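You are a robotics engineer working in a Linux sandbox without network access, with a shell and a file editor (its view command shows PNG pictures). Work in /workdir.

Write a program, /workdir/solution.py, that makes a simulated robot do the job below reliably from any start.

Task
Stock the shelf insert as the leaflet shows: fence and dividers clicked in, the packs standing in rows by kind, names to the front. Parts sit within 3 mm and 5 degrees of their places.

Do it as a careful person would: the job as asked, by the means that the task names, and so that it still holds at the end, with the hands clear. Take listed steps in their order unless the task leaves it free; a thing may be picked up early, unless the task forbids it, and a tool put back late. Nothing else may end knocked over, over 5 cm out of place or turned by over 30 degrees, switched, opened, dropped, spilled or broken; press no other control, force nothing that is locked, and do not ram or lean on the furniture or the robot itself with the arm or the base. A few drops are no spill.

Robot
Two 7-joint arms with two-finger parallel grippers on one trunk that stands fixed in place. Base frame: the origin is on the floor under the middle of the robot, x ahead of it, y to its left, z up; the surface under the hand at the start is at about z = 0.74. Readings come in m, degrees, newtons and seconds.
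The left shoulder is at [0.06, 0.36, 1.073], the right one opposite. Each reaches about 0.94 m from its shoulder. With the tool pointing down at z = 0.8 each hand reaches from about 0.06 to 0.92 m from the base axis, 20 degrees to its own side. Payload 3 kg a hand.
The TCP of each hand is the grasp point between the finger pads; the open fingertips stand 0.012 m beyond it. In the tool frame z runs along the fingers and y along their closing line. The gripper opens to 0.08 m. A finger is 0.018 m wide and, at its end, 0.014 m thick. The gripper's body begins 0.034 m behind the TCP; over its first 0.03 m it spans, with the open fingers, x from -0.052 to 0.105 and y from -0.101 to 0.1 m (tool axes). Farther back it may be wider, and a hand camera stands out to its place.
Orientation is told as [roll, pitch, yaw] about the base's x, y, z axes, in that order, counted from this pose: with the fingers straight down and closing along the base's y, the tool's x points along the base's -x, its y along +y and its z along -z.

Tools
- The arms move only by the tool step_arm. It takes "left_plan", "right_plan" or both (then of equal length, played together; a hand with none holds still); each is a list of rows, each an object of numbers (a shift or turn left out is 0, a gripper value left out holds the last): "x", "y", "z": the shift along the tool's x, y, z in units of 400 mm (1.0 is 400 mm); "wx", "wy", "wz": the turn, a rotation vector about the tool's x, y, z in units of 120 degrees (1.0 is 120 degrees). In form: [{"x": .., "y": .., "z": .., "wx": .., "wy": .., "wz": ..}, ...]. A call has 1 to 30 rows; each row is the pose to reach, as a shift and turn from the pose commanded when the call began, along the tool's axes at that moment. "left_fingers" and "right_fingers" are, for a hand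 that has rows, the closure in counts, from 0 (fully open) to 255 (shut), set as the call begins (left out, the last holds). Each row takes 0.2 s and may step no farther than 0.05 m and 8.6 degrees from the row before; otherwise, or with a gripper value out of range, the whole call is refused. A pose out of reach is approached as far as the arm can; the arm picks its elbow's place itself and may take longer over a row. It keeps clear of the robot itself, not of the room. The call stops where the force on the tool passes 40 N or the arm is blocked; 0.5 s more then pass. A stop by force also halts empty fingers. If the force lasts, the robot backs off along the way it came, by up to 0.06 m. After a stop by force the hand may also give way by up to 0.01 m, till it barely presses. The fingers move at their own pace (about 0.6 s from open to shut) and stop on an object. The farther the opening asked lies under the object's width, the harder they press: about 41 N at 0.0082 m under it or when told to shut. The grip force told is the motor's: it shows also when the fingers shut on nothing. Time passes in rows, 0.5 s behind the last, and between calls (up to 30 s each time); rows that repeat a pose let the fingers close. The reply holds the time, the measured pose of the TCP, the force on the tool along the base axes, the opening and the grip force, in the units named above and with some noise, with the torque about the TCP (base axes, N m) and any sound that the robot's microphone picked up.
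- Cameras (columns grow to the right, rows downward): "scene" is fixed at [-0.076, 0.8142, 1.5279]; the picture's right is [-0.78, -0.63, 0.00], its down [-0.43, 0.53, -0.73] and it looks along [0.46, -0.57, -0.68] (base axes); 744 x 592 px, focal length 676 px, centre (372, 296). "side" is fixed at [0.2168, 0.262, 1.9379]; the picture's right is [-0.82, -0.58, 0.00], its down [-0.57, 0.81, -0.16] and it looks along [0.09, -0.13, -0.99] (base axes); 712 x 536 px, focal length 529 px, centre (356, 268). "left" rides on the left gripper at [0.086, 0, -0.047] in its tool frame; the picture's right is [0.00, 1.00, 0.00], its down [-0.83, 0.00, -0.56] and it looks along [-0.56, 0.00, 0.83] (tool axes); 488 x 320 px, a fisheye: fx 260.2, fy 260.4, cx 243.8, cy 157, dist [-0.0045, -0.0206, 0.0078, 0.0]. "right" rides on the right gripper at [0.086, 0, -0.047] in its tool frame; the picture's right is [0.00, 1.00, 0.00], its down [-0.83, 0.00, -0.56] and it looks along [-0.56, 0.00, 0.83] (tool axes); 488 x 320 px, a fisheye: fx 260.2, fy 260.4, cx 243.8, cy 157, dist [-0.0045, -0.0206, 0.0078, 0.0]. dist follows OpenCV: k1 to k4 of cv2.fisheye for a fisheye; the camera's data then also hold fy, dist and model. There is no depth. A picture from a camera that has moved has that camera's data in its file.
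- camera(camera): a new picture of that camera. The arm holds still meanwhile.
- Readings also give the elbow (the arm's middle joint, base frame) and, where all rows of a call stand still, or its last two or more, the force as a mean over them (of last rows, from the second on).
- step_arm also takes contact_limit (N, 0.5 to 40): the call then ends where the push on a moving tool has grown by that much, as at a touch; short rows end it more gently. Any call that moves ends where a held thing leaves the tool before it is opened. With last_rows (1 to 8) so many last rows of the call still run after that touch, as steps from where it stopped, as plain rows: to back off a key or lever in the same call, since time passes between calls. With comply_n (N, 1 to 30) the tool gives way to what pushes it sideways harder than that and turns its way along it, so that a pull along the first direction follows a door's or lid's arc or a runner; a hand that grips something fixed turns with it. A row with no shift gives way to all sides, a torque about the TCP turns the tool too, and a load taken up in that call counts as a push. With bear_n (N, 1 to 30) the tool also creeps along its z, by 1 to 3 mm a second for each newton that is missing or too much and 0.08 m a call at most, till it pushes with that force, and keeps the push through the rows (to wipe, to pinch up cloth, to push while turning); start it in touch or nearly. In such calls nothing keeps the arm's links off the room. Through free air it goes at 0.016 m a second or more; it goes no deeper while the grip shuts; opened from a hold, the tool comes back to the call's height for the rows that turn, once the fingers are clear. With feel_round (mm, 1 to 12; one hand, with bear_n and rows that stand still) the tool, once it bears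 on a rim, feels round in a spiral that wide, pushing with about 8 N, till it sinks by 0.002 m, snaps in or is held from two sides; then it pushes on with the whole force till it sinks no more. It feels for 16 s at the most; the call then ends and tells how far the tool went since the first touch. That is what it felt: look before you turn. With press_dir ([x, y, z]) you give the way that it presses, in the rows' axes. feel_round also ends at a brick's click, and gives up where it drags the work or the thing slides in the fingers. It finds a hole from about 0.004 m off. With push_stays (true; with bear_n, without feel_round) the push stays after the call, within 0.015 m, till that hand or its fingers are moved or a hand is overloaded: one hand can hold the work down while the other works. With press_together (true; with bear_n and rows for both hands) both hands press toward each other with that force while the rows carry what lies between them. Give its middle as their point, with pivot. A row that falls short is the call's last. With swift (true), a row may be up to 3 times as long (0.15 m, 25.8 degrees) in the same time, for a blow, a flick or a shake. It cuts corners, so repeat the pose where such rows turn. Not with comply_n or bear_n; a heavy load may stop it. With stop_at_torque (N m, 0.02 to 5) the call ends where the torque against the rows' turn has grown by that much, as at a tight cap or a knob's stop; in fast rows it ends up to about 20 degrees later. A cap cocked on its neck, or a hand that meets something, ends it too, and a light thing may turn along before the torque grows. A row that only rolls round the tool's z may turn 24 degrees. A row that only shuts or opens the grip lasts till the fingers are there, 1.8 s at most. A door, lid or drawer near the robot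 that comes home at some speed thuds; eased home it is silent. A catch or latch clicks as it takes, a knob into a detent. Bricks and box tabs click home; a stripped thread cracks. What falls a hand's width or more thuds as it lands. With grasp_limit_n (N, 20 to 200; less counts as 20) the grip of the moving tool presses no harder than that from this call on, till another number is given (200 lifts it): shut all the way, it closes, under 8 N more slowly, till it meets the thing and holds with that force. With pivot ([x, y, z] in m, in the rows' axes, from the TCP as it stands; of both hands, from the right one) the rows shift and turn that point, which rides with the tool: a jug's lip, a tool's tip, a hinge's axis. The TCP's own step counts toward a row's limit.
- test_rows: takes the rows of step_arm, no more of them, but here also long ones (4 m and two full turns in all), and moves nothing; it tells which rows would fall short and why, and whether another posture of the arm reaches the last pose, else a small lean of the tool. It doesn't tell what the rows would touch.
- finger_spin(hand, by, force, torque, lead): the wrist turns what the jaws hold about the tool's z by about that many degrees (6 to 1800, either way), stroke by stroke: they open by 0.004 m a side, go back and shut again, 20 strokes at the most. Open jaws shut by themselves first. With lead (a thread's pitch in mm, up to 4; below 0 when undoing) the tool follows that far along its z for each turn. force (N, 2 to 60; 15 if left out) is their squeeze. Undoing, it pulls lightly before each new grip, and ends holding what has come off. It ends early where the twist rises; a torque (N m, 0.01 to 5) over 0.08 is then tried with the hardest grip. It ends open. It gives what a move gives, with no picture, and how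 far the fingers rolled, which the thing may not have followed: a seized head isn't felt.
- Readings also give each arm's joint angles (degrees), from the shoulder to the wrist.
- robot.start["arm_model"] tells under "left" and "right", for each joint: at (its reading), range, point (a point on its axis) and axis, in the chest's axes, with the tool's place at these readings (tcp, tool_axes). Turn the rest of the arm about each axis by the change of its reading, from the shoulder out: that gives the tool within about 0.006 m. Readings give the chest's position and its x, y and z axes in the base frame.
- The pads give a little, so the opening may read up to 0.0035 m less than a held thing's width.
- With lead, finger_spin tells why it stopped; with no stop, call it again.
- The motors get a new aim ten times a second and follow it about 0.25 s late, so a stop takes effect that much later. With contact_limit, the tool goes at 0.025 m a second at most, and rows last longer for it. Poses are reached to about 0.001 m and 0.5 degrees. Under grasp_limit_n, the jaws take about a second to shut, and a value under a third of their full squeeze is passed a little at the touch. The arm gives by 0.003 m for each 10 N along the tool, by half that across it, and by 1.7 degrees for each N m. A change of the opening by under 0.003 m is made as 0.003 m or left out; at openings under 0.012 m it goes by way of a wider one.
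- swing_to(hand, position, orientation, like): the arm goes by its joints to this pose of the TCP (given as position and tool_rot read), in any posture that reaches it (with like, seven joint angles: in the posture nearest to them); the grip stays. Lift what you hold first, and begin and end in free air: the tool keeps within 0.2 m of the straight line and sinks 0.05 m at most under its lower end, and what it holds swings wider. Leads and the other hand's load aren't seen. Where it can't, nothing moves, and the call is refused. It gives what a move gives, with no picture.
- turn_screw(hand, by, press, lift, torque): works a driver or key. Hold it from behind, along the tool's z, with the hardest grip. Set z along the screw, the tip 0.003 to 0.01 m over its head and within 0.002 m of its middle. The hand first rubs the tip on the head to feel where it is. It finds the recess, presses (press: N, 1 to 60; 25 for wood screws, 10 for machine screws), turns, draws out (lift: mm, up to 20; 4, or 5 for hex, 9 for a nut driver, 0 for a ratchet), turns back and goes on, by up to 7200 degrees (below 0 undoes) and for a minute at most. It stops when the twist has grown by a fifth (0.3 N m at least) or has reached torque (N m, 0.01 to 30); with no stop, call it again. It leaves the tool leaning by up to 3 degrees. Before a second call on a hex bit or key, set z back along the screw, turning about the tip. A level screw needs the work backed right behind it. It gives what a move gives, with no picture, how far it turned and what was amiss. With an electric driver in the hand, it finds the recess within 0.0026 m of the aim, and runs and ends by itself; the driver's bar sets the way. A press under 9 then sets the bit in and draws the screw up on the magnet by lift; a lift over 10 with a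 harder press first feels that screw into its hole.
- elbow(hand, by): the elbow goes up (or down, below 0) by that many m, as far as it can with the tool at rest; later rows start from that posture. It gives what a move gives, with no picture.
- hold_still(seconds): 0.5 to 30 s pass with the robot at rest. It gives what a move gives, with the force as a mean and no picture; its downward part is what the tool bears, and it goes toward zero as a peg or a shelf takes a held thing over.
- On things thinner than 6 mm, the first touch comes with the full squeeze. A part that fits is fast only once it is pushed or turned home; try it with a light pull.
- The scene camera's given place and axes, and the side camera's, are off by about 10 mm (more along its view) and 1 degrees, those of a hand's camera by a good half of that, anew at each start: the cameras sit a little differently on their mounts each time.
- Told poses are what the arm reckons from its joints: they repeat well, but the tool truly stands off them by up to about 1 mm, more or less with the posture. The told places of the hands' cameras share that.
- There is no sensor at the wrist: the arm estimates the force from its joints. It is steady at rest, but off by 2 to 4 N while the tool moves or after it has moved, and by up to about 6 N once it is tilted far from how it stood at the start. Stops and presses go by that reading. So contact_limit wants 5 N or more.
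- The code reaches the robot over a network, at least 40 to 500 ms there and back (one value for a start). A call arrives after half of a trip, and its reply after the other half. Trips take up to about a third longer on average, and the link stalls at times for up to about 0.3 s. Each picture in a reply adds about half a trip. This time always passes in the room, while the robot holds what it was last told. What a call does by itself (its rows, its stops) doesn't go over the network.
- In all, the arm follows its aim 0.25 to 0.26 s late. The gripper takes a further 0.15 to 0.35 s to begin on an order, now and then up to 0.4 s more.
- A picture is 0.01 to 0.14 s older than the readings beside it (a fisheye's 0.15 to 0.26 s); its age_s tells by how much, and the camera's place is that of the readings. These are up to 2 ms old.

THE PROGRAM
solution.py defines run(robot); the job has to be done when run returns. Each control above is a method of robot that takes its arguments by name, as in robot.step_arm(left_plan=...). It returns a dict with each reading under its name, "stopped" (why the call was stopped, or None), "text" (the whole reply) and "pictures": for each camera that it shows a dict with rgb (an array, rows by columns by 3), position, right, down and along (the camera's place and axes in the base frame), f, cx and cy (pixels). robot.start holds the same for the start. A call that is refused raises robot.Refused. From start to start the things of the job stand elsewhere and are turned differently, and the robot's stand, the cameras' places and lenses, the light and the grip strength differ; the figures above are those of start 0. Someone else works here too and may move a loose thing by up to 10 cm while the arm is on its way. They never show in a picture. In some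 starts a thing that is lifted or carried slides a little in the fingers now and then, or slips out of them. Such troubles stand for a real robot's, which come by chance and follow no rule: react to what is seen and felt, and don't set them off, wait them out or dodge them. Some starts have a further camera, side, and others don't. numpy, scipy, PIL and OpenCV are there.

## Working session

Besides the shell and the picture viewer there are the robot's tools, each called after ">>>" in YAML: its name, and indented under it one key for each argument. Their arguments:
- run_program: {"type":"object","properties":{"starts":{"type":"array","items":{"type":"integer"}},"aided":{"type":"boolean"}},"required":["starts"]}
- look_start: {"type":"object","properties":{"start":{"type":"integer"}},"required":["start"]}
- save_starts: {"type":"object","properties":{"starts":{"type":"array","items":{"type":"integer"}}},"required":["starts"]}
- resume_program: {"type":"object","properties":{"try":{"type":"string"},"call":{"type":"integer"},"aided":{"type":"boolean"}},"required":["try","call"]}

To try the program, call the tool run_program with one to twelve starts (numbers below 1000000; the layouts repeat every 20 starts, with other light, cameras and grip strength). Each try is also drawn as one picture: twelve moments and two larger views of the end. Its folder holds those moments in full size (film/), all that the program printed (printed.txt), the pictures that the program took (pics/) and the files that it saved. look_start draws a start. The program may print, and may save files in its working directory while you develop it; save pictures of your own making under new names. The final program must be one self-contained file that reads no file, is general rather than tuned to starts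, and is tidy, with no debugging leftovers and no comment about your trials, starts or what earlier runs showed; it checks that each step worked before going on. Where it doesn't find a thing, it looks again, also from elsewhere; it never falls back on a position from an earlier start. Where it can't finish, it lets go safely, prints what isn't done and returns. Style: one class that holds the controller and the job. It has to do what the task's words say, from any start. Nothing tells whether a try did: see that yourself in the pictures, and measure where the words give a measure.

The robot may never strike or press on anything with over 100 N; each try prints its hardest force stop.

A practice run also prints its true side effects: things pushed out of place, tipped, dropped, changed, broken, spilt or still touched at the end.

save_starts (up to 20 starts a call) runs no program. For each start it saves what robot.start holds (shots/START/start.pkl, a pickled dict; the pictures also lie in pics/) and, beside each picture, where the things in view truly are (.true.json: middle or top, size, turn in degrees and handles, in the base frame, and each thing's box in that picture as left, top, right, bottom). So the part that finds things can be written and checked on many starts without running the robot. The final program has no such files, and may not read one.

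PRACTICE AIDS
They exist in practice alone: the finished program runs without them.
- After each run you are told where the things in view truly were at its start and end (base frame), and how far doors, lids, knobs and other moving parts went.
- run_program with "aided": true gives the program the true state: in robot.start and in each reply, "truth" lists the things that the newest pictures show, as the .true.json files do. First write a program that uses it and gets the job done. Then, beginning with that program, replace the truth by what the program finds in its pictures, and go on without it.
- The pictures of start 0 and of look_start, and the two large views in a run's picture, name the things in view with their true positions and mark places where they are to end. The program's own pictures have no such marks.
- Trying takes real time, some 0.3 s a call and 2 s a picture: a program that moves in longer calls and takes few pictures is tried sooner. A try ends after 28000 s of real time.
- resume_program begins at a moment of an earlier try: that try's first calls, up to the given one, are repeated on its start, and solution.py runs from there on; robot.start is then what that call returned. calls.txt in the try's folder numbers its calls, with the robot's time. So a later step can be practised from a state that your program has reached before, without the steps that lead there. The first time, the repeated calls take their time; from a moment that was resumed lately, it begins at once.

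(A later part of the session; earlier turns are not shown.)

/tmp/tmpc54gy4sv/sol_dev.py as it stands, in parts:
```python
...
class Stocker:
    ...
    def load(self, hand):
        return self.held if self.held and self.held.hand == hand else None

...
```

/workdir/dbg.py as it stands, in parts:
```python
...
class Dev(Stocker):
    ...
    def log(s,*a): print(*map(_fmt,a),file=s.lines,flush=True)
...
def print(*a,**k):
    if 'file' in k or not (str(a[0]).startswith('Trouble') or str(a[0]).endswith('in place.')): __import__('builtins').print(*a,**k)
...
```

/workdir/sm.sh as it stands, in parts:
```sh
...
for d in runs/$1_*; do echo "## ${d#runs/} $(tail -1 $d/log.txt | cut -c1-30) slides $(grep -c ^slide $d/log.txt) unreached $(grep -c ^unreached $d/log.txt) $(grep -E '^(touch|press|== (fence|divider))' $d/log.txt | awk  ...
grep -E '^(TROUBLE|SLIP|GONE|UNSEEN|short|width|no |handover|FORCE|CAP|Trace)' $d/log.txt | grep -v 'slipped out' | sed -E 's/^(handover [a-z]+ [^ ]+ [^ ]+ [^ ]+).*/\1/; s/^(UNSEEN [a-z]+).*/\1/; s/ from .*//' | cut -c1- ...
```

>>> run_program:
  starts: [201,202,203,204,205,206,207,208,210,211,214,215]
  aided: true

```text
start 201: the program ran to its end; ended at 2282 s after 1143 calls; force stops 0; side effects: none; picture: runs/023_start201/film.png
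truly, at the start (base frame, m): small day pack middle [0.506, 0.269, 0.779], turned -16.0 degrees; slim liner carton middle [0.793, 0.225, 0.774], turned 110.0 degrees; small night pack middle [0.483, 0.361, 0.779], turned 175.0 degrees; small day pack middle [0.693, 0.357, 0.779], turned -179.0 degrees; slim liner carton middle [0.413, 0.519, 0.774], turned -38.0 degrees; small day pack middle [0.541, 0.49, 0.779], turned -27.0 degrees; small night pack middle [0.492, -0.286, 0.779], turned 5.0 degrees; small day pack middle [0.611, -0.293, 0.779], turned -174.0 degrees; slim liner carton middle [0.461, -0.365, 0.774], turned -179.0 degrees; small day pack middle [0.582, -0.383, 0.779], turned -167.0 degrees; small night pack middle [0.506, -0.476, 0.779], turned -145.0 degrees; slim liner carton middle [0.735, -0.267, 0.774], turned -44.0 degrees; front fence middle [0.707, -0.002, 0.758], turned -82.0 degrees; lane divider middle [0.487, 0.205, 0.766], turned -92.0 degrees; lane divider middle [0.533, -0.212, 0.766], turned -96.0 degrees; shelf insert middle [0.534, 0.0, 0.761], turned -90.0 degrees
truly, at the end (base frame, m): small day pack middle [0.467, 0.113, 0.793], turned -89.0 degrees; slim liner carton middle [0.627, -0.115, 0.788], turned -90.0 degrees; small night pack middle [0.549, 0.001, 0.793], turned -90.0 degrees; small day pack middle [0.509, 0.114, 0.793], turned -89.0 degrees; slim liner carton middle [0.575, -0.115, 0.788], turned -90.0 degrees; small day pack middle [0.551, 0.113, 0.793], turned -89.0 degrees; small night pack middle [0.483, 0.001, 0.793], turned -90.0 degrees; small day pack middle [0.633, 0.114, 0.793], turned -90.0 degrees; slim liner carton middle [0.474, -0.115, 0.788], turned -90.0 degrees; small day pack middle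 [0.591, 0.113, 0.793], turned -89.0 degrees; small night pack middle [0.616, 0.0, 0.793], turned -90.0 degrees; slim liner carton middle [0.524, -0.115, 0.788], turned -90.0 degrees; front fence middle [0.443, 0.0, 0.766], turned -90.0 degrees; lane divider middle [0.553, 0.057, 0.774], turned -90.0 degrees; lane divider middle [0.553, -0.057, 0.774], turned -90.0 degrees

start 202: the program ran to its end; ended at 2591 s after 1454 calls; force stops 0; side effects: none; picture: runs/023_start202/film.png
truly, at the start (base frame, m): small day pack middle [0.324, 0.226, 0.779], turned 2.0 degrees; slim liner carton middle [0.62, 0.296, 0.774], turned -6.0 degrees; small night pack middle [0.34, 0.365, 0.779], turned -174.0 degrees; small day pack middle [0.577, 0.376, 0.779], turned -174.0 degrees; slim liner carton middle [0.313, 0.456, 0.774], turned -15.0 degrees; small day pack middle [0.488, 0.47, 0.779], turned -25.0 degrees; small night pack middle [0.312, -0.301, 0.779], turned 0.0 degrees; small day pack middle [0.459, -0.289, 0.779], turned 5.0 degrees; slim liner carton middle [0.336, -0.565, 0.774], turned 9.0 degrees; small day pack middle [0.542, -0.367, 0.779], turned 22.0 degrees; small night pack middle [0.391, -0.401, 0.779], turned -81.0 degrees; slim liner carton middle [0.491, -0.473, 0.774], turned 80.0 degrees; front fence middle [0.6, -0.019, 0.758], turned -89.0 degrees; lane divider middle [0.49, 0.229, 0.766], turned -95.0 degrees; lane divider middle [0.449, -0.209, 0.766], turned -92.0 degrees; shelf insert middle [0.434, 0.0, 0.761], turned -90.0 degrees
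truly, at the end (base frame, m): small day pack middle [0.506, -0.256, 0.757], turned -55.0 degrees; slim liner carton middle [0.62, 0.296, 0.774], turned -6.0 degrees; small night pack middle [0.34, 0.365, 0.779], turned -174.0 degrees; small day pack middle [0.366, 0.113, 0.793], turned -91.0 degrees; slim liner carton middle [0.313, 0.456, 0.774], turned -15.0 degrees; small day pack middle [0.404, 0.113, 0.793], turned -94.0 degrees; small night pack middle [0.312, -0.301, 0.779], turned 0.0 degrees; small day pack middle [0.517, 0.107, 0.787], turned -15.0 degrees; slim liner carton middle [0.336, -0.565, 0.774], turned 9.0 degrees; small day pack middle [0.451, 0.107, 0.795], turned -94.0 degrees; small night pack middle [0.391, -0.401, 0.779], turned -81.0 degrees; slim liner carton middle [0.489, -0.481, 0.774], turned 75.0 degrees; front fence middle [0.343, 0.0, 0.766], turned -90.0 degrees; lane divider middle [0.453, 0.057, 0.774], turned -90.0 degrees; lane divider middle [0.453, -0.057, 0.774], turned -90.0 degrees
day: 2 of 5 in place; the rest is not done.
night: 0 of 3 in place; the rest is not done.
liner: 0 of 4 in place; the rest is not done.

start 203: the program ran to its end; ended at 1452 s after 634 calls; force stops 0; side effects: none; picture: runs/023_start203/film.png
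truly, at the start (base frame, m): small day pack middle [0.409, 0.335, 0.779], turned -172.0 degrees; slim liner carton middle [0.685, 0.381, 0.774], turned -98.0 degrees; small night pack middle [0.369, 0.457, 0.779], turned -162.0 degrees; small day pack middle [0.528, 0.41, 0.779], turned -83.0 degrees; slim liner carton middle [0.355, 0.585, 0.774], turned -129.0 degrees; small day pack middle [0.609, 0.517, 0.779], turned -20.0 degrees; small night pack middle [0.385, -0.239, 0.779], turned 4.0 degrees; small day pack middle [0.5, -0.236, 0.779], turned 176.0 degrees; slim liner carton middle [0.333, -0.332, 0.774], turned 169.0 degrees; small day pack middle [0.49, -0.326, 0.779], turned -16.0 degrees; small night pack middle [0.381, -0.441, 0.779], turned -165.0 degrees; slim liner carton middle [0.696, -0.24, 0.774], turned 91.0 degrees; front fence middle [0.606, 0.003, 0.758], turned -87.0 degrees; lane divider middle [0.473, 0.27, 0.766], turned -90.0 degrees; lane divider middle [0.423, -0.169, 0.766], turned -97.0 degrees; shelf insert leaflet middle [0.777, 0.071, 0.873], turned -79.0 degrees
truly, at the end (base frame, m): small day pack middle [0.367, 0.164, 0.793], turned -90.0 degrees; slim liner carton middle [0.566, 0.374, 0.774], turned 29.0 degrees; small night pack middle [0.369, 0.457, 0.779], turned -162.0 degrees; small day pack middle [0.408, 0.163, 0.793], turned -90.0 degrees; slim liner carton middle [0.355, 0.585, 0.774], turned -129.0 degrees; small day pack middle [0.451, 0.164, 0.793], turned -90.0 degrees; small night pack middle [0.385, -0.239, 0.779], turned 4.0 degrees; small day pack middle [0.47, -0.063, 0.771], turned -97.0 degrees; slim liner carton middle [0.333, -0.332, 0.774], turned 169.0 degrees; small day pack middle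 [0.492, 0.165, 0.793], turned -90.0 degrees; small night pack middle [0.381, -0.441, 0.779], turned -165.0 degrees; slim liner carton middle [0.696, -0.24, 0.774], turned 91.0 degrees; front fence middle [0.343, 0.05, 0.766], turned -90.0 degrees; lane divider middle [0.453, 0.107, 0.774], turned -90.0 degrees; lane divider middle [0.453, -0.007, 0.774], turned 90.0 degrees
day: 4 of 5 in place; the rest is not done.
night: 0 of 3 in place; the rest is not done.
liner: 0 of 4 in place; the rest is not done.

start 204: the program ran to its end; ended at 3224 s after 1410 calls; force stops 0; side effects: none; picture: runs/023_start204/film.png
truly, at the start (base frame, m): small day pack middle [0.444, 0.226, 0.779], turned -6.0 degrees; slim liner carton middle [0.833, 0.152, 0.774], turned -163.0 degrees; small night pack middle [0.446, 0.319, 0.779], turned -176.0 degrees; small day pack middle [0.589, 0.229, 0.779], turned 167.0 degrees; slim liner carton middle [0.611, 0.503, 0.774], turned -46.0 degrees; small day pack middle [0.658, 0.344, 0.779], turned 23.0 degrees; small night pack middle [0.439, -0.332, 0.779], turned 5.0 degrees; small day pack middle [0.582, -0.337, 0.779], turned 25.0 degrees; slim liner carton middle [0.424, -0.42, 0.774], turned 165.0 degrees; small day pack middle [0.619, -0.459, 0.779], turned 1.0 degrees; small night pack middle [0.462, -0.539, 0.779], turned 51.0 degrees; slim liner carton middle [0.616, -0.565, 0.774], turned 143.0 degrees; front fence middle [0.709, -0.006, 0.758], turned -89.0 degrees; lane divider middle [0.571, 0.167, 0.766], turned -96.0 degrees; lane divider middle [0.518, -0.263, 0.766], turned -89.0 degrees; shelf insert middle [0.534, -0.05, 0.761], turned -90.0 degrees
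truly, at the end (base frame, m): small day pack middle [0.467, 0.064, 0.793], turned -89.0 degrees; slim liner carton middle [0.833, 0.152, 0.774], turned -163.0 degrees; small night pack middle [0.6, -0.063, 0.782], turned 180.0 degrees; small day pack middle [0.509, 0.064, 0.793], turned -90.0 degrees; slim liner carton middle [0.611, 0.503, 0.774], turned -46.0 degrees; small day pack middle [0.549, 0.063, 0.793], turned -89.0 degrees; small night pack middle [0.483, -0.05, 0.793], turned -90.0 degrees; small day pack middle [0.633, 0.064, 0.793], turned -89.0 degrees; slim liner carton middle [0.424, -0.42, 0.774], turned 165.0 degrees; small day pack middle [0.592, 0.064, 0.793], turned -90.0 degrees; small night pack middle [0.603, -0.361, 0.779], turned 180.0 degrees; slim liner carton middle [0.616, -0.565, 0.774], turned 143.0 degrees; front fence middle [0.443, -0.05, 0.766], turned -90.0 degrees; lane divider middle [0.553, 0.007, 0.774], turned -90.0 degrees; lane divider middle [0.553, -0.107, 0.774], turned -90.0 degrees
capped
night: 1 of 3 in place; the rest is not done.
liner: 0 of 4 in place; the rest is not done.

start 205: the program ran to its end; ended at 3236 s after 1434 calls; force stops 0; side effects: none; picture: runs/023_start205/film.png
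truly, at the start (base frame, m): small day pack middle [0.394, 0.328, 0.779], turned 13.0 degrees; slim liner carton middle [0.647, 0.318, 0.774], turned -103.0 degrees; small night pack middle [0.359, 0.408, 0.779], turned -172.0 degrees; small day pack middle [0.507, 0.408, 0.779], turned -174.0 degrees; slim liner carton middle [0.321, 0.555, 0.774], turned 82.0 degrees; small day pack middle [0.433, 0.503, 0.779], turned 171.0 degrees; small night pack middle [0.37, -0.289, 0.779], turned -31.0 degrees; small day pack middle [0.501, -0.245, 0.779], turned -156.0 degrees; slim liner carton middle [0.619, -0.5, 0.774], turned 17.0 degrees; small day pack middle [0.59, -0.33, 0.779], turned 0.0 degrees; small night pack middle [0.385, -0.389, 0.779], turned -176.0 degrees; slim liner carton middle [0.685, -0.196, 0.774], turned -24.0 degrees; front fence middle [0.623, 0.056, 0.758], turned -94.0 degrees; lane divider middle [0.414, 0.259, 0.766], turned -94.0 degrees; lane divider middle [0.362, -0.154, 0.766], turned -94.0 degrees; shelf insert middle [0.435, 0.05, 0.761], turned -90.0 degrees
truly, at the end (base frame, m): small day pack middle [0.369, 0.163, 0.793], turned -89.0 degrees; slim liner carton middle [0.647, 0.318, 0.774], turned -103.0 degrees; small night pack middle [0.383, 0.049, 0.793], turned -89.0 degrees; small day pack middle [0.409, 0.164, 0.793], turned -89.0 degrees; slim liner carton middle [0.321, 0.555, 0.774], turned 82.0 degrees; small day pack middle [0.45, 0.165, 0.793], turned -89.0 degrees; small night pack middle [0.496, 0.037, 0.782], turned -1.0 degrees; small day pack middle [0.491, 0.164, 0.793], turned -90.0 degrees; slim liner carton middle [0.619, -0.5, 0.774], turned 17.0 degrees; small day pack middle [0.533, 0.165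, 0.793], turned -90.0 degrees; small night pack middle [0.37, -0.362, 0.768], turned 153.0 degrees; slim liner carton middle [0.685, -0.196, 0.774], turned -24.0 degrees; front fence middle [0.343, 0.05, 0.766], turned -90.0 degrees; lane divider middle [0.453, 0.107, 0.774], turned -90.0 degrees; lane divider middle [0.453, -0.007, 0.774], turned 90.0 degrees
capped
night: 1 of 3 in place; the rest is not done.
liner: 0 of 4 in place; the rest is not done.

start 206: the program ran to its end; ended at 3240 s after 1483 calls; force stops 0; side effects: none; picture: runs/023_start206/film.png
truly, at the start (base frame, m): small day pack middle [0.464, 0.383, 0.779], turned 162.0 degrees; slim liner carton middle [0.619, 0.38, 0.774], turned 2.0 degrees; small night pack middle [0.402, 0.5, 0.779], turned 163.0 degrees; small day pack middle [0.534, 0.468, 0.779], turned -170.0 degrees; slim liner carton middle [0.464, 0.636, 0.774], turned -28.0 degrees; small day pack middle [0.617, 0.556, 0.779], turned -168.0 degrees; small night pack middle [0.365, -0.22, 0.779], turned -7.0 degrees; small day pack middle [0.532, -0.191, 0.779], turned -177.0 degrees; slim liner carton middle [0.588, -0.275, 0.774], turned -3.0 degrees; small day pack middle [0.699, -0.182, 0.779], turned -4.0 degrees; small night pack middle [0.45, -0.371, 0.779], turned 59.0 degrees; slim liner carton middle [0.589, -0.438, 0.774], turned -76.0 degrees; front fence middle [0.658, 0.03, 0.758], turned -86.0 degrees; lane divider middle [0.501, 0.305, 0.766], turned -94.0 degrees; lane divider middle [0.493, -0.124, 0.766], turned -91.0 degrees; shelf insert middle [0.485, 0.1, 0.761], turned -90.0 degrees
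truly, at the end (base frame, m): small day pack middle [0.418, 0.214, 0.793], turned -90.0 degrees; slim liner carton middle [0.424, -0.014, 0.788], turned -90.0 degrees; small night pack middle [0.501, 0.1, 0.793], turned -90.0 degrees; small day pack middle [0.458, 0.214, 0.793], turned -91.0 degrees; slim liner carton middle [0.515, 0.564, 0.774], turned 30.0 degrees; small day pack middle [0.583, 0.214, 0.793], turned -90.0 degrees; small night pack middle [0.432, 0.099, 0.793], turned -90.0 degrees; small day pack middle [0.499, 0.213, 0.793], turned -91.0 degrees; slim liner carton middle [0.493, -0.095, 0.796], turned -77.0 degrees; small day pack middle [0.541, 0.212, 0.793], turned -90.0 degrees; small night pack middle [0.567, 0.099, 0.793], turned -90.0 degrees; slim liner carton middle [0.576, -0.296, 0.774], turned 150.0 degrees; front fence middle [0.393, 0.1, 0.766], turned -90.0 degrees; lane divider middle [0.503, 0.157, 0.774], turned -90.0 degrees; lane divider middle [0.503, 0.043, 0.774], turned -90.0 degrees
capped
liner: 1 of 4 in place; the rest is not done.

start 207: the program ran to its end; ended at 1793 s after 1033 calls; force stops 0; side effects: none; picture: runs/023_start207/film.png
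truly, at the start (base frame, m): small day pack middle [0.411, 0.326, 0.779], turned 7.0 degrees; slim liner carton middle [0.603, 0.298, 0.774], turned -60.0 degrees; small night pack middle [0.323, 0.444, 0.779], turned 170.0 degrees; small day pack middle [0.572, 0.409, 0.779], turned -160.0 degrees; slim liner carton middle [0.376, 0.609, 0.774], turned -133.0 degrees; small day pack middle [0.556, 0.534, 0.779], turned 34.0 degrees; small night pack middle [0.346, -0.213, 0.779], turned 8.0 degrees; small day pack middle [0.507, -0.218, 0.779], turned 177.0 degrees; slim liner carton middle [0.504, -0.461, 0.774], turned -80.0 degrees; small day pack middle [0.467, -0.307, 0.779], turned 25.0 degrees; small night pack middle [0.36, -0.4, 0.779], turned 165.0 degrees; slim liner carton middle [0.634, -0.194, 0.774], turned -4.0 degrees; front fence middle [0.646, 0.052, 0.758], turned -85.0 degrees; lane divider middle [0.439, 0.273, 0.766], turned -91.0 degrees; lane divider middle [0.406, -0.155, 0.766], turned -90.0 degrees; shelf insert middle [0.435, 0.05, 0.761], turned -90.0 degrees
truly, at the end (base frame, m): small day pack middle [0.368, 0.165, 0.793], turned -89.0 degrees; slim liner carton middle [0.424, -0.064, 0.788], turned -90.0 degrees; small night pack middle [0.518, 0.051, 0.793], turned -90.0 degrees; small day pack middle [0.408, 0.165, 0.793], turned -89.0 degrees; slim liner carton middle [0.526, -0.066, 0.788], turned -90.0 degrees; small day pack middle [0.45, 0.163, 0.793], turned -88.0 degrees; small night pack middle [0.382, 0.05, 0.793], turned -90.0 degrees; small day pack middle [0.533, 0.163, 0.793], turned -90.0 degrees; slim liner carton middle [0.475, -0.064, 0.788], turned -91.0 degrees; small day pack middle [0.49, 0.163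, 0.793], turned -89.0 degrees; small night pack middle [0.45, 0.05, 0.793], turned -90.0 degrees; slim liner carton middle [0.373, -0.065, 0.788], turned -90.0 degrees; front fence middle [0.343, 0.05, 0.766], turned -90.0 degrees; lane divider middle [0.453, 0.107, 0.774], turned -90.0 degrees; lane divider middle [0.453, -0.007, 0.774], turned 90.0 degrees

start 208: the program ran to its end; ended at 2043 s after 946 calls; force stops 1, the hardest at 40 N; side effects: none; picture: runs/023_start208/film.png
truly, at the start (base frame, m): small day pack middle [0.336, 0.282, 0.779], turned 6.0 degrees; slim liner carton middle [0.534, 0.542, 0.774], turned -173.0 degrees; small night pack middle [0.364, 0.38, 0.779], turned -158.0 degrees; small day pack middle [0.511, 0.307, 0.779], turned -151.0 degrees; slim liner carton middle [0.5, 0.427, 0.774], turned 21.0 degrees; small day pack middle [0.64, 0.413, 0.779], turned -23.0 degrees; small night pack middle [0.332, -0.299, 0.779], turned 8.0 degrees; small day pack middle [0.473, -0.275, 0.779], turned 179.0 degrees; slim liner carton middle [0.273, -0.413, 0.774], turned 91.0 degrees; small day pack middle [0.477, -0.396, 0.779], turned -179.0 degrees; small night pack middle [0.372, -0.466, 0.779], turned 175.0 degrees; slim liner carton middle [0.729, -0.4, 0.774], turned -47.0 degrees; front fence middle [0.616, -0.086, 0.758], turned -93.0 degrees; lane divider middle [0.458, 0.214, 0.766], turned -86.0 degrees; lane divider middle [0.475, -0.213, 0.766], turned -84.0 degrees; shelf insert leaflet middle [0.779, 0.1, 0.873], turned -82.0 degrees
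truly, at the end (base frame, m): small day pack middle [0.368, 0.114, 0.793], turned -89.0 degrees; slim liner carton middle [0.476, -0.115, 0.788], turned -90.0 degrees; small night pack middle [0.45, 0.002, 0.793], turned -89.0 degrees; small day pack middle [0.409, 0.114, 0.793], turned -90.0 degrees; slim liner carton middle [0.602, 0.119, 0.762], turned -88.0 degrees; small day pack middle [0.45, 0.115, 0.793], turned -90.0 degrees; small night pack middle [0.382, 0.0, 0.793], turned -90.0 degrees; small day pack middle [0.491, 0.113, 0.793], turned -89.0 degrees; slim liner carton middle [0.373, -0.113, 0.788], turned -90.0 degrees; small day pack middle [0.533, 0.114, 0.793], turned -90.0 degrees; small night pack middle [0.516, 0.001, 0.793], turned -90.0 degrees; slim liner carton middle [0.423, -0.114, 0.788], turned -90.0 degrees; front fence middle [0.343, 0.0, 0.766], turned -90.0 degrees; lane divider middle [0.453, 0.057, 0.774], turned -90.0 degrees; lane divider middle [0.453, -0.057, 0.774], turned -90.0 degrees
liner: 3 of 4 in place; the rest is not done.

start 210: the program ran to its end; ended at 1249 s after 685 calls; force stops 0; side effects: none; picture: runs/023_start210/film.png
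truly, at the start (base frame, m): small day pack middle [0.353, 0.321, 0.779], turned -12.0 degrees; slim liner carton middle [0.492, 0.33, 0.774], turned 0.0 degrees; small night pack middle [0.322, 0.418, 0.779], turned 163.0 degrees; small day pack middle [0.482, 0.399, 0.779], turned 168.0 degrees; slim liner carton middle [0.335, 0.528, 0.774], turned 178.0 degrees; small day pack middle [0.637, 0.397, 0.779], turned -1.0 degrees; small night pack middle [0.358, -0.235, 0.779], turned -1.0 degrees; small day pack middle [0.574, -0.219, 0.779], turned -155.0 degrees; slim liner carton middle [0.291, -0.474, 0.774], turned 88.0 degrees; small day pack middle [0.532, -0.312, 0.779], turned -26.0 degrees; small night pack middle [0.405, -0.405, 0.779], turned -16.0 degrees; slim liner carton middle [0.527, -0.46, 0.774], turned 161.0 degrees; front fence middle [0.616, 0.092, 0.758], turned -82.0 degrees; lane divider middle [0.413, 0.26, 0.766], turned -95.0 degrees; lane divider middle [0.432, -0.155, 0.766], turned -88.0 degrees; shelf insert leaflet middle [0.818, -0.004, 0.873], turned -105.0 degrees
truly, at the end (base frame, m): small day pack middle [0.367, 0.164, 0.793], turned -89.0 degrees; slim liner carton middle [0.492, 0.33, 0.774], turned 0.0 degrees; small night pack middle [0.322, 0.418, 0.779], turned 163.0 degrees; small day pack middle [0.408, 0.163, 0.793], turned -89.0 degrees; slim liner carton middle [0.335, 0.528, 0.774], turned 178.0 degrees; small day pack middle [0.449, 0.164, 0.793], turned -90.0 degrees; small night pack middle [0.358, -0.235, 0.779], turned -1.0 degrees; small day pack middle [0.397, 0.062, 0.771], turned 1.0 degrees; slim liner carton middle [0.291, -0.474, 0.774], turned 88.0 degrees; small day pack middle [0.49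, 0.163, 0.793], turned -88.0 degrees; small night pack middle [0.405, -0.405, 0.779], turned -16.0 degrees; slim liner carton middle [0.527, -0.46, 0.774], turned 161.0 degrees; front fence middle [0.343, 0.05, 0.766], turned -90.0 degrees; lane divider middle [0.453, 0.107, 0.774], turned -90.0 degrees; lane divider middle [0.453, -0.007, 0.774], turned 90.0 degrees
day: 4 of 5 in place; the rest is not done.
night: 0 of 3 in place; the rest is not done.
liner: 0 of 4 in place; the rest is not done.

start 211: the program ran to its end; ended at 3212 s after 1405 calls; force stops 0; side effects: none; picture: runs/023_start211/film.png
truly, at the start (base frame, m): small day pack middle [0.381, 0.305, 0.779], turned -2.0 degrees; slim liner carton middle [0.654, 0.253, 0.774], turned -83.0 degrees; small night pack middle [0.408, 0.392, 0.779], turned 169.0 degrees; small day pack middle [0.549, 0.356, 0.779], turned 178.0 degrees; slim liner carton middle [0.505, 0.554, 0.774], turned -19.0 degrees; small day pack middle [0.654, 0.455, 0.779], turned -23.0 degrees; small night pack middle [0.376, -0.298, 0.779], turned 1.0 degrees; small day pack middle [0.536, -0.284, 0.779], turned 161.0 degrees; slim liner carton middle [0.503, -0.366, 0.774], turned -179.0 degrees; small day pack middle [0.692, -0.375, 0.779], turned 5.0 degrees; small night pack middle [0.454, -0.495, 0.779], turned -143.0 degrees; slim liner carton middle [0.792, -0.246, 0.774], turned -22.0 degrees; front fence middle [0.659, -0.001, 0.758], turned -93.0 degrees; lane divider middle [0.453, 0.212, 0.766], turned -82.0 degrees; lane divider middle [0.492, -0.213, 0.766], turned -97.0 degrees; shelf insert middle [0.484, 0.0, 0.761], turned -90.0 degrees
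truly, at the end (base frame, m): small day pack middle [0.419, 0.114, 0.793], turned -88.0 degrees; slim liner carton middle [0.654, 0.253, 0.774], turned -83.0 degrees; small night pack middle [0.432, 0.0, 0.793], turned -90.0 degrees; small day pack middle [0.46, 0.113, 0.793], turned -88.0 degrees; slim liner carton middle [0.505, 0.554, 0.774], turned -19.0 degrees; small day pack middle [0.583, 0.113, 0.793], turned -89.0 degrees; small night pack middle [0.528, -0.01, 0.782], turned 7.0 degrees; small day pack middle [0.501, 0.112, 0.793], turned -89.0 degrees; slim liner carton middle [0.503, -0.366, 0.774], turned -179.0 degrees; small day pack middle [0.542, 0.113, 0.793], turned -89.0 degrees; small night pack middle [0.556, -0.253, 0.779], turned -30.0 degrees; slim liner carton middle [0.792, -0.246, 0.774], turned -22.0 degrees; front fence middle [0.393, 0.0, 0.766], turned -90.0 degrees; lane divider middle [0.503, 0.057, 0.774], turned -90.0 degrees; lane divider middle [0.503, -0.057, 0.774], turned -90.0 degrees
capped
night: 1 of 3 in place; the rest is not done.
liner: 0 of 4 in place; the rest is not done.

start 214: the program ran to its end; ended at 1668 s after 895 calls; force stops 0; side effects: none; picture: runs/023_start214/film.png
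truly, at the start (base frame, m): small day pack middle [0.333, 0.248, 0.779], turned -174.0 degrees; slim liner carton middle [0.605, 0.293, 0.774], turned 0.0 degrees; small night pack middle [0.37, 0.397, 0.779], turned 21.0 degrees; small day pack middle [0.461, 0.293, 0.779], turned 166.0 degrees; slim liner carton middle [0.349, 0.579, 0.774], turned -140.0 degrees; small day pack middle [0.613, 0.42, 0.779], turned 20.0 degrees; small night pack middle [0.345, -0.284, 0.779], turned -176.0 degrees; small day pack middle [0.479, -0.283, 0.779], turned -172.0 degrees; slim liner carton middle [0.626, -0.396, 0.774], turned -13.0 degrees; small day pack middle [0.487, -0.371, 0.779], turned -10.0 degrees; small night pack middle [0.34, -0.457, 0.779], turned 168.0 degrees; slim liner carton middle [0.489, -0.507, 0.774], turned -154.0 degrees; front fence middle [0.595, -0.08, 0.758], turned -89.0 degrees; lane divider middle [0.503, 0.205, 0.766], turned -91.0 degrees; lane divider middle [0.469, -0.212, 0.766], turned -91.0 degrees; shelf insert leaflet middle [0.751, -0.068, 0.873], turned -87.0 degrees
truly, at the end (base frame, m): small day pack middle [0.368, 0.112, 0.793], turned -90.0 degrees; slim liner carton middle [0.605, 0.293, 0.774], turned 0.0 degrees; small night pack middle [0.37, 0.397, 0.779], turned 21.0 degrees; small day pack middle [0.363, 0.279, 0.757], turned 179.0 degrees; slim liner carton middle [0.349, 0.579, 0.774], turned -140.0 degrees; small day pack middle [0.439, 0.122, 0.771], turned -1.0 degrees; small night pack middle [0.345, -0.284, 0.779], turned -176.0 degrees; small day pack middle [0.484, 0.395, 0.757], turned -24.0 degrees; slim liner carton middle [0.626, -0.396, 0.774], turned -13.0 degrees; small day pack middle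 [0.408, 0.115, 0.828], turned -89.0 degrees; small night pack middle [0.34, -0.457, 0.779], turned 168.0 degrees; slim liner carton middle [0.489, -0.507, 0.774], turned -154.0 degrees; front fence middle [0.343, 0.0, 0.766], turned -90.0 degrees; lane divider middle [0.453, 0.057, 0.774], turned -90.0 degrees; lane divider middle [0.453, -0.057, 0.774], turned -90.0 degrees
day: 1 of 5 in place; the rest is not done.
night: 0 of 3 in place; the rest is not done.
liner: 0 of 4 in place; the rest is not done.

start 215: the program ran to its end; ended at 1511 s after 874 calls; force stops 0; side effects: none; picture: runs/023_start215/film.png
truly, at the start (base frame, m): small day pack middle [0.399, 0.269, 0.779], turned 10.0 degrees; slim liner carton middle [0.593, 0.281, 0.774], turned -180.0 degrees; small night pack middle [0.399, 0.367, 0.779], turned 171.0 degrees; small day pack middle [0.554, 0.37, 0.779], turned -153.0 degrees; slim liner carton middle [0.42, 0.491, 0.774], turned 118.0 degrees; small day pack middle [0.6, 0.482, 0.779], turned -22.0 degrees; small night pack middle [0.372, -0.263, 0.779], turned -24.0 degrees; small day pack middle [0.577, -0.305, 0.779], turned 179.0 degrees; slim liner carton middle [0.399, -0.351, 0.774], turned -175.0 degrees; small day pack middle [0.605, -0.395, 0.779], turned -168.0 degrees; small night pack middle [0.389, -0.474, 0.779], turned -166.0 degrees; slim liner carton middle [0.53, -0.492, 0.774], turned 128.0 degrees; front fence middle [0.641, 0.041, 0.758], turned -92.0 degrees; lane divider middle [0.474, 0.205, 0.766], turned -88.0 degrees; lane divider middle [0.561, -0.217, 0.766], turned -79.0 degrees; shelf insert middle [0.484, 0.0, 0.761], turned -90.0 degrees
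truly, at the end (base frame, m): small day pack middle [0.417, 0.114, 0.793], turned -90.0 degrees; slim liner carton middle [0.525, -0.113, 0.788], turned -91.0 degrees; small night pack middle [0.5, 0.001, 0.793], turned -90.0 degrees; small day pack middle [0.459, 0.114, 0.793], turned -89.0 degrees; slim liner carton middle [0.577, -0.115, 0.788], turned -90.0 degrees; small day pack middle [0.499, 0.114, 0.793], turned -89.0 degrees; small night pack middle [0.432, 0.001, 0.793], turned -90.0 degrees; small day pack middle [0.542, 0.114, 0.793], turned -89.0 degrees; slim liner carton middle [0.424, -0.114, 0.788], turned -89.0 degrees; small day pack middle [0.582, 0.114, 0.793], turned -90.0 degrees; small night pack middle [0.566, 0.001, 0.793], turned -90.0 degrees; slim liner carton middle [0.475, -0.113, 0.788], turned -90.0 degrees; front fence middle [0.393, 0.0, 0.766], turned -90.0 degrees; lane divider middle [0.503, 0.057, 0.774], turned -90.0 degrees; lane divider middle [0.503, -0.057, 0.774], turned -90.0 degrees
The right arm keeps its posture.
```

```bash
cd /workdir; for n in 201 207 215 202 203; do echo "######## $n"; awk '/^####/{f=1} f' runs/023_start$n/log.txt | grep -E '^(####|==|PUT|slide|SLID|TROUBLE|GONE|UNSEEN|width|handover|SLIP|FORCE|no handover|examine.*tilt)' | sed -E 's/^(PUT [a-z]+|SLID|examine [a-z]+) \([^)]*\)/\1/; s/^(handover [a-z]+ [^ ]+ [^ ]+ [^ ]+).*/\1/; s/ pic [0-9]+//' | awk '/^####/{k=0} {k++} k<=14' | cut -c1-110; done
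```

```text
######## 201
#### drop 3 day [-0.143 0.033 0.158] -85 620.4
TROUBLE dropped 620.4
== day [0.558 0.143 0.804] 718
examine day 0.03816 err[1.1 -1.8 -2.6 -5.5]tilt16
examine day 0.1151 err[-0.4 -0.9 -0.4 -1.3]tilt16
PUT day [0.0004 0.6885] err[0.3 0.6 0.5 -0.7] TRUE[-0.3 -1 -0.5 -90 0]
== day [0.507 0.113 0.794] 784.4
slide [3 -0.1 -0 0 0 -2.6] 0.0003 (-1.1 0.2 1)
SLID err[1.3 -0.9 0.5 -0.7] [0.0002 0.3473] TRUE[-0.2 0 -0.5 -89 0]
== day [0.613 -0.294 0.78] 823.9
#### drop 4 day [-0.059 0.083 0.157] -101 853.9
TROUBLE dropped 853.9
== day [0.577 0.063 0.837] 951.5
examine day 0.01508 err[16.4 -1.1 -18.3 -1.4]tilt49
examine day 0.01594 err[13 -2.6 -17.4 -2]tilt49
examine day 0.05301 err[0.3 0.4 -0 -0.5]tilt49
PUT day [0.0226 0.7014] err[0.2 -0.9 0.5 -2.3] TRUE[10.8 20.7 -0.5 -27 0]
== day [0.545 0.115 0.794] 1034
slide [8.1 -2.6 -0 0 0 3.9] 0 (0.6 -0.6 -0.9)
SLID err[1.5 -0 0.5 0.1] [0.0014 1.149] TRUE[0.7 -1 -0.5 -89 0]
== day [0.583 -0.384 0.78] 1067
PUT day [0.0042 1.072] err[0.5 -0.2 0.5 -1] TRUE[-4.4 -1 -0.5 -88 0]
== day [0.588 0.112 0.794] 1108
slide [4 1.3 -0 0 0 -1.4] 0.0001 (0 -0.9 0)
#### drop 11 liner [0.082 0.075 0.155] -68 1608
TROUBLE dropped 1608
== liner [0.593 -0.136 0.804] 1756
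examine liner 0.0338 err[0.9 -2.9 1.3 -2]tilt90
examine liner 0.03373 err[0.2 -0.3 -0.6 -0]tilt90
PUT liner [0.0068 10.02] err[0.4 1.1 0 0] TRUE[4.6 2.4 -0 -50 0]
== liner [0.475 -0.116 0.788] 1825
== liner [0.415 0.519 0.774] 1841
PUT liner [0.0091 0.2203] err[0.8 -0.1 0 0.1] TRUE[8.1 -0 0 -90 0]
== liner [0.586 -0.115 0.788] 1892
slide [-9.2 -0.2 0 0 0 0.1] 0.0003 (-0.1 0.2 1.7)
SLID err[0.5 -0.6 0 0.1] [0.0009 0.1585] TRUE[-0.9 -1 0 -90 0]
== liner [0.573 -0.41 0.774] 1934
PUT liner [0.0047 0.1107] err[0.6 -0.1 0 0] TRUE[3.9 -0 0 -90 0]
######## 207
#### drop 2 day [-0.115 -0.018 0.16] -90 496.6
TROUBLE dropped 496.6
== day [0.407 0.164 0.794] 572.2
slide [1.7 0.2 0 0 0 0.1] 0.0003 (-1.2 1.8 2.1)
SLID err[0.2 0.7 0.5 -0] [0.0014 0.9111] TRUE[-0.2 1 -0.5 -89 0]
== day [0.556 0.534 0.78] 611.5
PUT day [0.0017 2.741] err[-0.2 1.1 0.5 0.8] TRUE[-1.3 0 -0.5 -88 0]
== day [0.448 0.166 0.794] 643.6
slide [2.2 -0.5 -0 0 0 -0.6] 0.0002 (0.8 0.9 1.6)
SLID err[-0.1 0.9 0.5 0.3] [0.0005 1.298] TRUE[0.7 -1 -0.5 -89 0]
== day [0.508 -0.217 0.78] 672
#### drop 4 day [-0.068 0.08 0.159] -101 697.8
TROUBLE dropped 697.8
== day [0.531 0.171 0.791] 775.1
examine day 0.04794 err[-1.2 -0.6 0.8 -2.3]tilt76
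examine day 0.15 err[-0.5 0.1 0.2 0.3]tilt76
handover right 8.85 0 0.079
PUT day [0.0258 13.72] err[20.9 -4.6 0.5 13.7] TRUE[4.4 -0.7 -0.5 -30 0]
== day [0.467 -0.306 0.78] 887.4
PUT day [0.0028 0.5738] err[-0.7 -0.2 0.5 -1.4] TRUE[-1.4 2 -0.5 -88 0]
== day [0.489 0.166 0.794] 923.9
slide [1.5 -2.1 -0 0 0 -0.9] 0.0001 (1.4 1.5 2.8)
SLID err[0.4 0.8 0.5 0.5] [0.001 1.466] TRUE[-0.4 -1 -0.5 -89 0]
== day [0.591 0.493 0.78] 960.2
PUT day [0.0009 1.262] err[-1 0.2 0.5 -1.3] TRUE[1.5 -1 -0.5 -90 0]
#### drop 12 liner [0.096 0.106 0.153] -91 1350
TROUBLE dropped 1350
== liner [0.521 -0.063 0.82] 1420
examine liner 0 err[0.2 0 -0.9 0.7]tilt39
examine liner 0.06828 err[0 -0.1 -0.8 0]tilt39
PUT liner [0.0009 0.4861] err[-1.2 -0.3 0 -0.5] TRUE[1.4 1.2 -0 -90 0]
== liner [0.472 -0.065 0.788] 1490
slide [4.1 1.1 -0 0 0 1.8] -0.0005 (-0.8 0.9 1.9)
SLID err[-0.6 1.2 0 -0.2] [0.0014 1.179] TRUE[0.1 -0 0 -91 0]
== liner [0.565 0.459 0.774] 1530
PUT liner [0.0023 0.006] err[0.4 -0.2 0 -0] TRUE[1.9 -0 0 -90 0]
== liner [0.529 -0.064 0.788] 1564
slide [-1.5 -0.3 -0 0 0 0.2] -0.0001 (-1 0.1 3)
SLID err[-0.8 1.3 0 0] [0.0019 0.0381] TRUE[-0.1 -2 0 -90 0]
######## 215
#### drop 4 day [-0.113 0.065 0.159] -90 589
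TROUBLE dropped 589
== day [0.535 0.117 0.794] 679
slide [5.4 -2 0 0 0 0.3] 0.0002 (1.5 0.8 -0.4)
SLID err[-1.6 1.1 0.5 -0.2] [0.0003 0.7529] TRUE[0.6 -0 -0.5 -89 0]
== day [0.605 -0.393 0.78] 719.3
PUT day [0.0013 0.6183] err[-0.8 -0.2 0.5 -0.6] TRUE[-0.5 -0 -0.5 -90 0]
== night [0.372 -0.263 0.78] 754.9
PUT night [0.0008 0.2722] err[-0.1 -0.2 0.5 0.3] TRUE[-0.1 1 -0.5 -90 0]
== night [0.398 0.368 0.78] 804.4
PUT night [0.0082 0.2696] err[0.4 0.4 0.5 0.3] TRUE[7.7 1 -0.5 -90 0]
== night [0.507 0.002 0.794] 836.6
slide [-8.3 -0.7 0 0 0 0.1] 0 (-0.6 -1 -0.9)
SLID err[-1.4 0.7 0.5 0.1] [0.0015 0.0728] TRUE[-1.3 -0 -0.5 -90 0]
#### drop 9 liner [0.114 -0.062 0.152] -90 971.8
TROUBLE dropped 971.8
== night [0.495 0.001 0.794] 1042
slide [3.1 -0.3 0 0 0 -0.3] 0.0002 (-0.4 0.6 -1.4)
SLID err[-1.2 0.5 0.5 -0.2] [0.0022 0.1964] TRUE[-2.3 -0 -0.5 -90 0]
== night [0.497 0 0.794] 1088
slide [2 0.1 0 0 0 0.1] 0.0002 (1.1 1 -0.9)
SLID err[-1 0.4 0.5 0.2] [0.0006 0.2374] TRUE[-0.3 1 -0.5 -90 0]
== liner [0.424 -0.112 0.788] 1116
slide [-1.8 -0.9 0 0 0 -3] 0 (-1.1 0.1 2.2)
SLID err[-0.5 1.2 0 -0.2] [0.0013 0.8157] TRUE[0.5 0 0 -89 0]
== liner [0.529 -0.491 0.774] 1161
PUT liner [0.0031 1.026] err[-0.3 0 0 -0] TRUE[-2.7 1 0 -91 0]
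== liner [0.47 -0.112 0.788] 1194
######## 202
#### drop 3 day [-0.068 0.041 0.156] -80 632.1
TROUBLE dropped 632.1
== day [0.461 0.131 0.807] 771.4
examine day 6.311e-30 err[-8.2 4.7 -2.6 179.6]tilt75
GONE day [0.454 0.135 0.805] (0.1 0.87 0.42 0.55 -0.01 0.3)
TROUBLE something is not where it was 812.9
== day [0.452 0.126 0.812] 1010
examine day 0.008078 err[-7.2 -5.2 5.2 -140.4]tilt75
examine day 0.05364 err[-5.4 -4.9 7.2 -136.3]tilt75
handover left 7.59 0 0.034
GONE day [0.457 0.125 0.815] (0.06 0.94 0 0.18 0 0.33)
TROUBLE something is not where it was 1079
== day [0.403 0.114 0.794] 1268
slide [4.9 -1.5 -0 0 0 1.6] 0.0005 (1.8 -0.3 -0.1)
######## 203
#### drop 4 day [0.148 0.102 0.157] -149 760.4
TROUBLE dropped 760.4
== day [0.491 -0.327 0.78] 842.7
PUT day [0.0011 1.23] err[0.5 -0.8 0.5 -1.3] TRUE[0.6 1 -0.5 -90 0]
== day [0.622 0.366 0.863] 894.1
UNSEEN day [0.622 0.366 0.863] [0.04918] [0.2999]
TROUBLE something is not where it was 905.4
== day [0.799 0.244 0.757] 921.5
no handover 0
UNSEEN liner [0.687 0.38 0.774] [1.646e-06] [0.4071]
TROUBLE something is not where it was 980.2
== day [0.799 0.244 0.757] 999.7
no handover 0
PUT liner [0.0011 0.5963] err[1 0.4 0 0.4] TRUE[-0.2 -1.4 -0 29 0]
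```

```bash
cd /workdir; ls runs/023_start202/film | tail -4; python - <<'E'
import pickle,numpy as np,cv2
out=[]
for n in 202,203,204,205,206,208,210,211,214:
    S=pickle.load(open(f'runs/023_start{n}/shots.pkl','rb'))
    best=None
    for x in S[-60:]:
        I=[p for k,p,h in x['things'] if k=='insert'][0]; p=x['pic']
        d=I[:3,3]-np.array(p['position']); r=np.linalg.norm(d); c=d@np.array(p['along'])/r
        sc=c-abs(r-.3)*.5-abs(-p['along'][2]-.85)*.3
        if best is None or sc>best[0]: best=(sc,p['rgb'])
    im=np.ascontiguousarray(best[1][...,::-1]); cv2.putText(im,str(n),(30,30),0,.8,(0,0,255),2); out.append(im)
cv2.imwrite('v/m.png',np.vstack([np.hstack(out[i:i+3]) for i in (0,3,6)]))
E
```

```text
08_1315s.png
09_1708s.png
10_2102s.png
11_2591s.png
```

View /workdir/v/m.png

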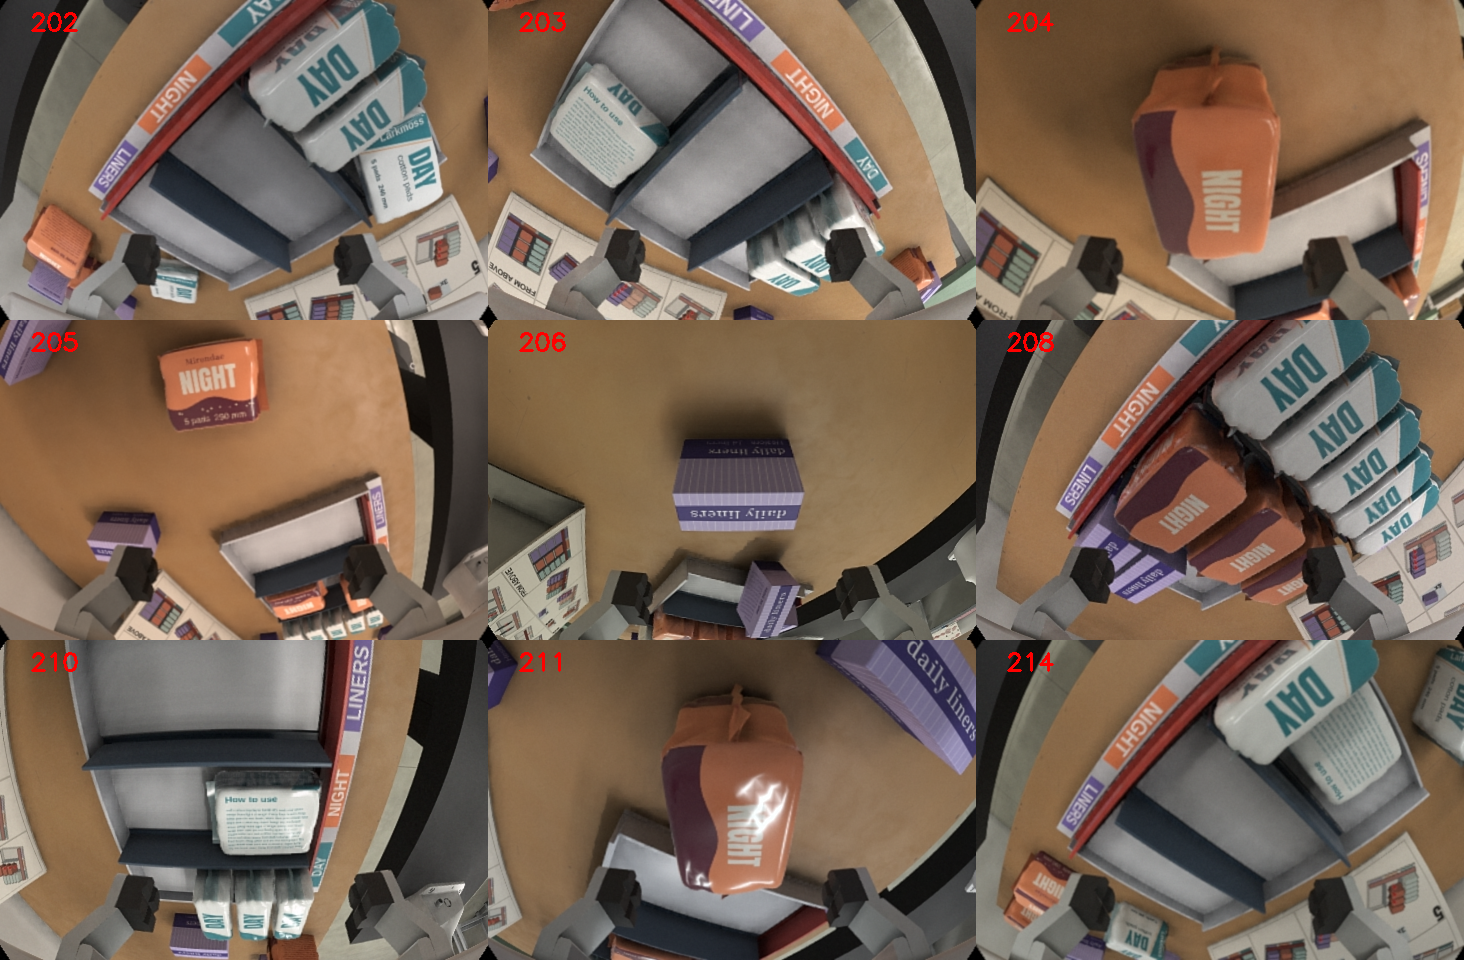

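```bash
cd /workdir; python - <<'E'
import glob,re,pickle,numpy as np
tot=0
for f in sorted(glob.glob('runs/*/log.txt')):
    t=open(f).read()
    if 'SLIP' not in t or '#### topple' in t: continue
    try: S=pickle.load(open(f.replace('log.txt','shots.pkl'),'rb')); I=[p for k,p,h in S[-1]['things'] if k=='insert'][0]
    except Exception as e: continue
    o=[]
    for m in re.finditer(r'SLIP (\w+) \[([^\]]*)\] from \[([^\]]*)\]',t):
        p=np.array(m.group(2).split(),float); q=np.array(m.group(3).split(),float); d=p[:2]-I[:2,3]
        o.append('%s %.2f%s'%(m.group(1),np.linalg.norm(p[:2]-q[:2]),' IN(%.0f %.0f)'%tuple(d*1000) if abs(d[0])<.14 and abs(d[1])<.19 else ''))
    print(f.split('/')[1],t.count('\ntook'),o)
E
ls runs | grep -cE '^0(1[89]|2[0-3])'
```

```text
020_start111 73 ['night 0.00', 'liner 0.00', 'liner 0.00', 'liner 0.00']
020_start113 25 ['day 0.00', 'day 0.00', 'liner 0.24']
022_start129 22 ['day 0.18', 'day 0.01', 'day 0.01', 'liner 0.08']
022_start132 17 ['night 0.00', 'night 0.00']
022_start137 26 ['night 0.42 IN(98 -119)', 'liner 0.07', 'liner 0.19', 'liner 0.07', 'night 0.01 IN(77 2)']
022_start138 18 ['day 0.00']
022_start139 22 ['divider 0.13 IN(27 91)', 'divider 0.00', 'day 0.10 IN(96 -177)']
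023_start201 23 ['day 0.00']
023_start202 20 ['day 0.00', 'day 0.03', 'day 0.07']
023_start204 58 ['day 0.06', 'night 0.06', 'night 0.00', 'night 0.07', 'night 0.00']
023_start205 50 ['night 0.05', 'night 0.06', 'night 0.00', 'night 0.00', 'night 0.00', 'night 0.16', 'night 0.00']
023_start206 55 ['fence 0.00', 'day 0.00', 'liner 0.07', 'liner 0.04', 'liner 0.07']
023_start214 13 ['day 0.30 IN(33 154)', 'day 0.09', 'day 0.18']
023_start215 16 ['liner 0.00']
41
```

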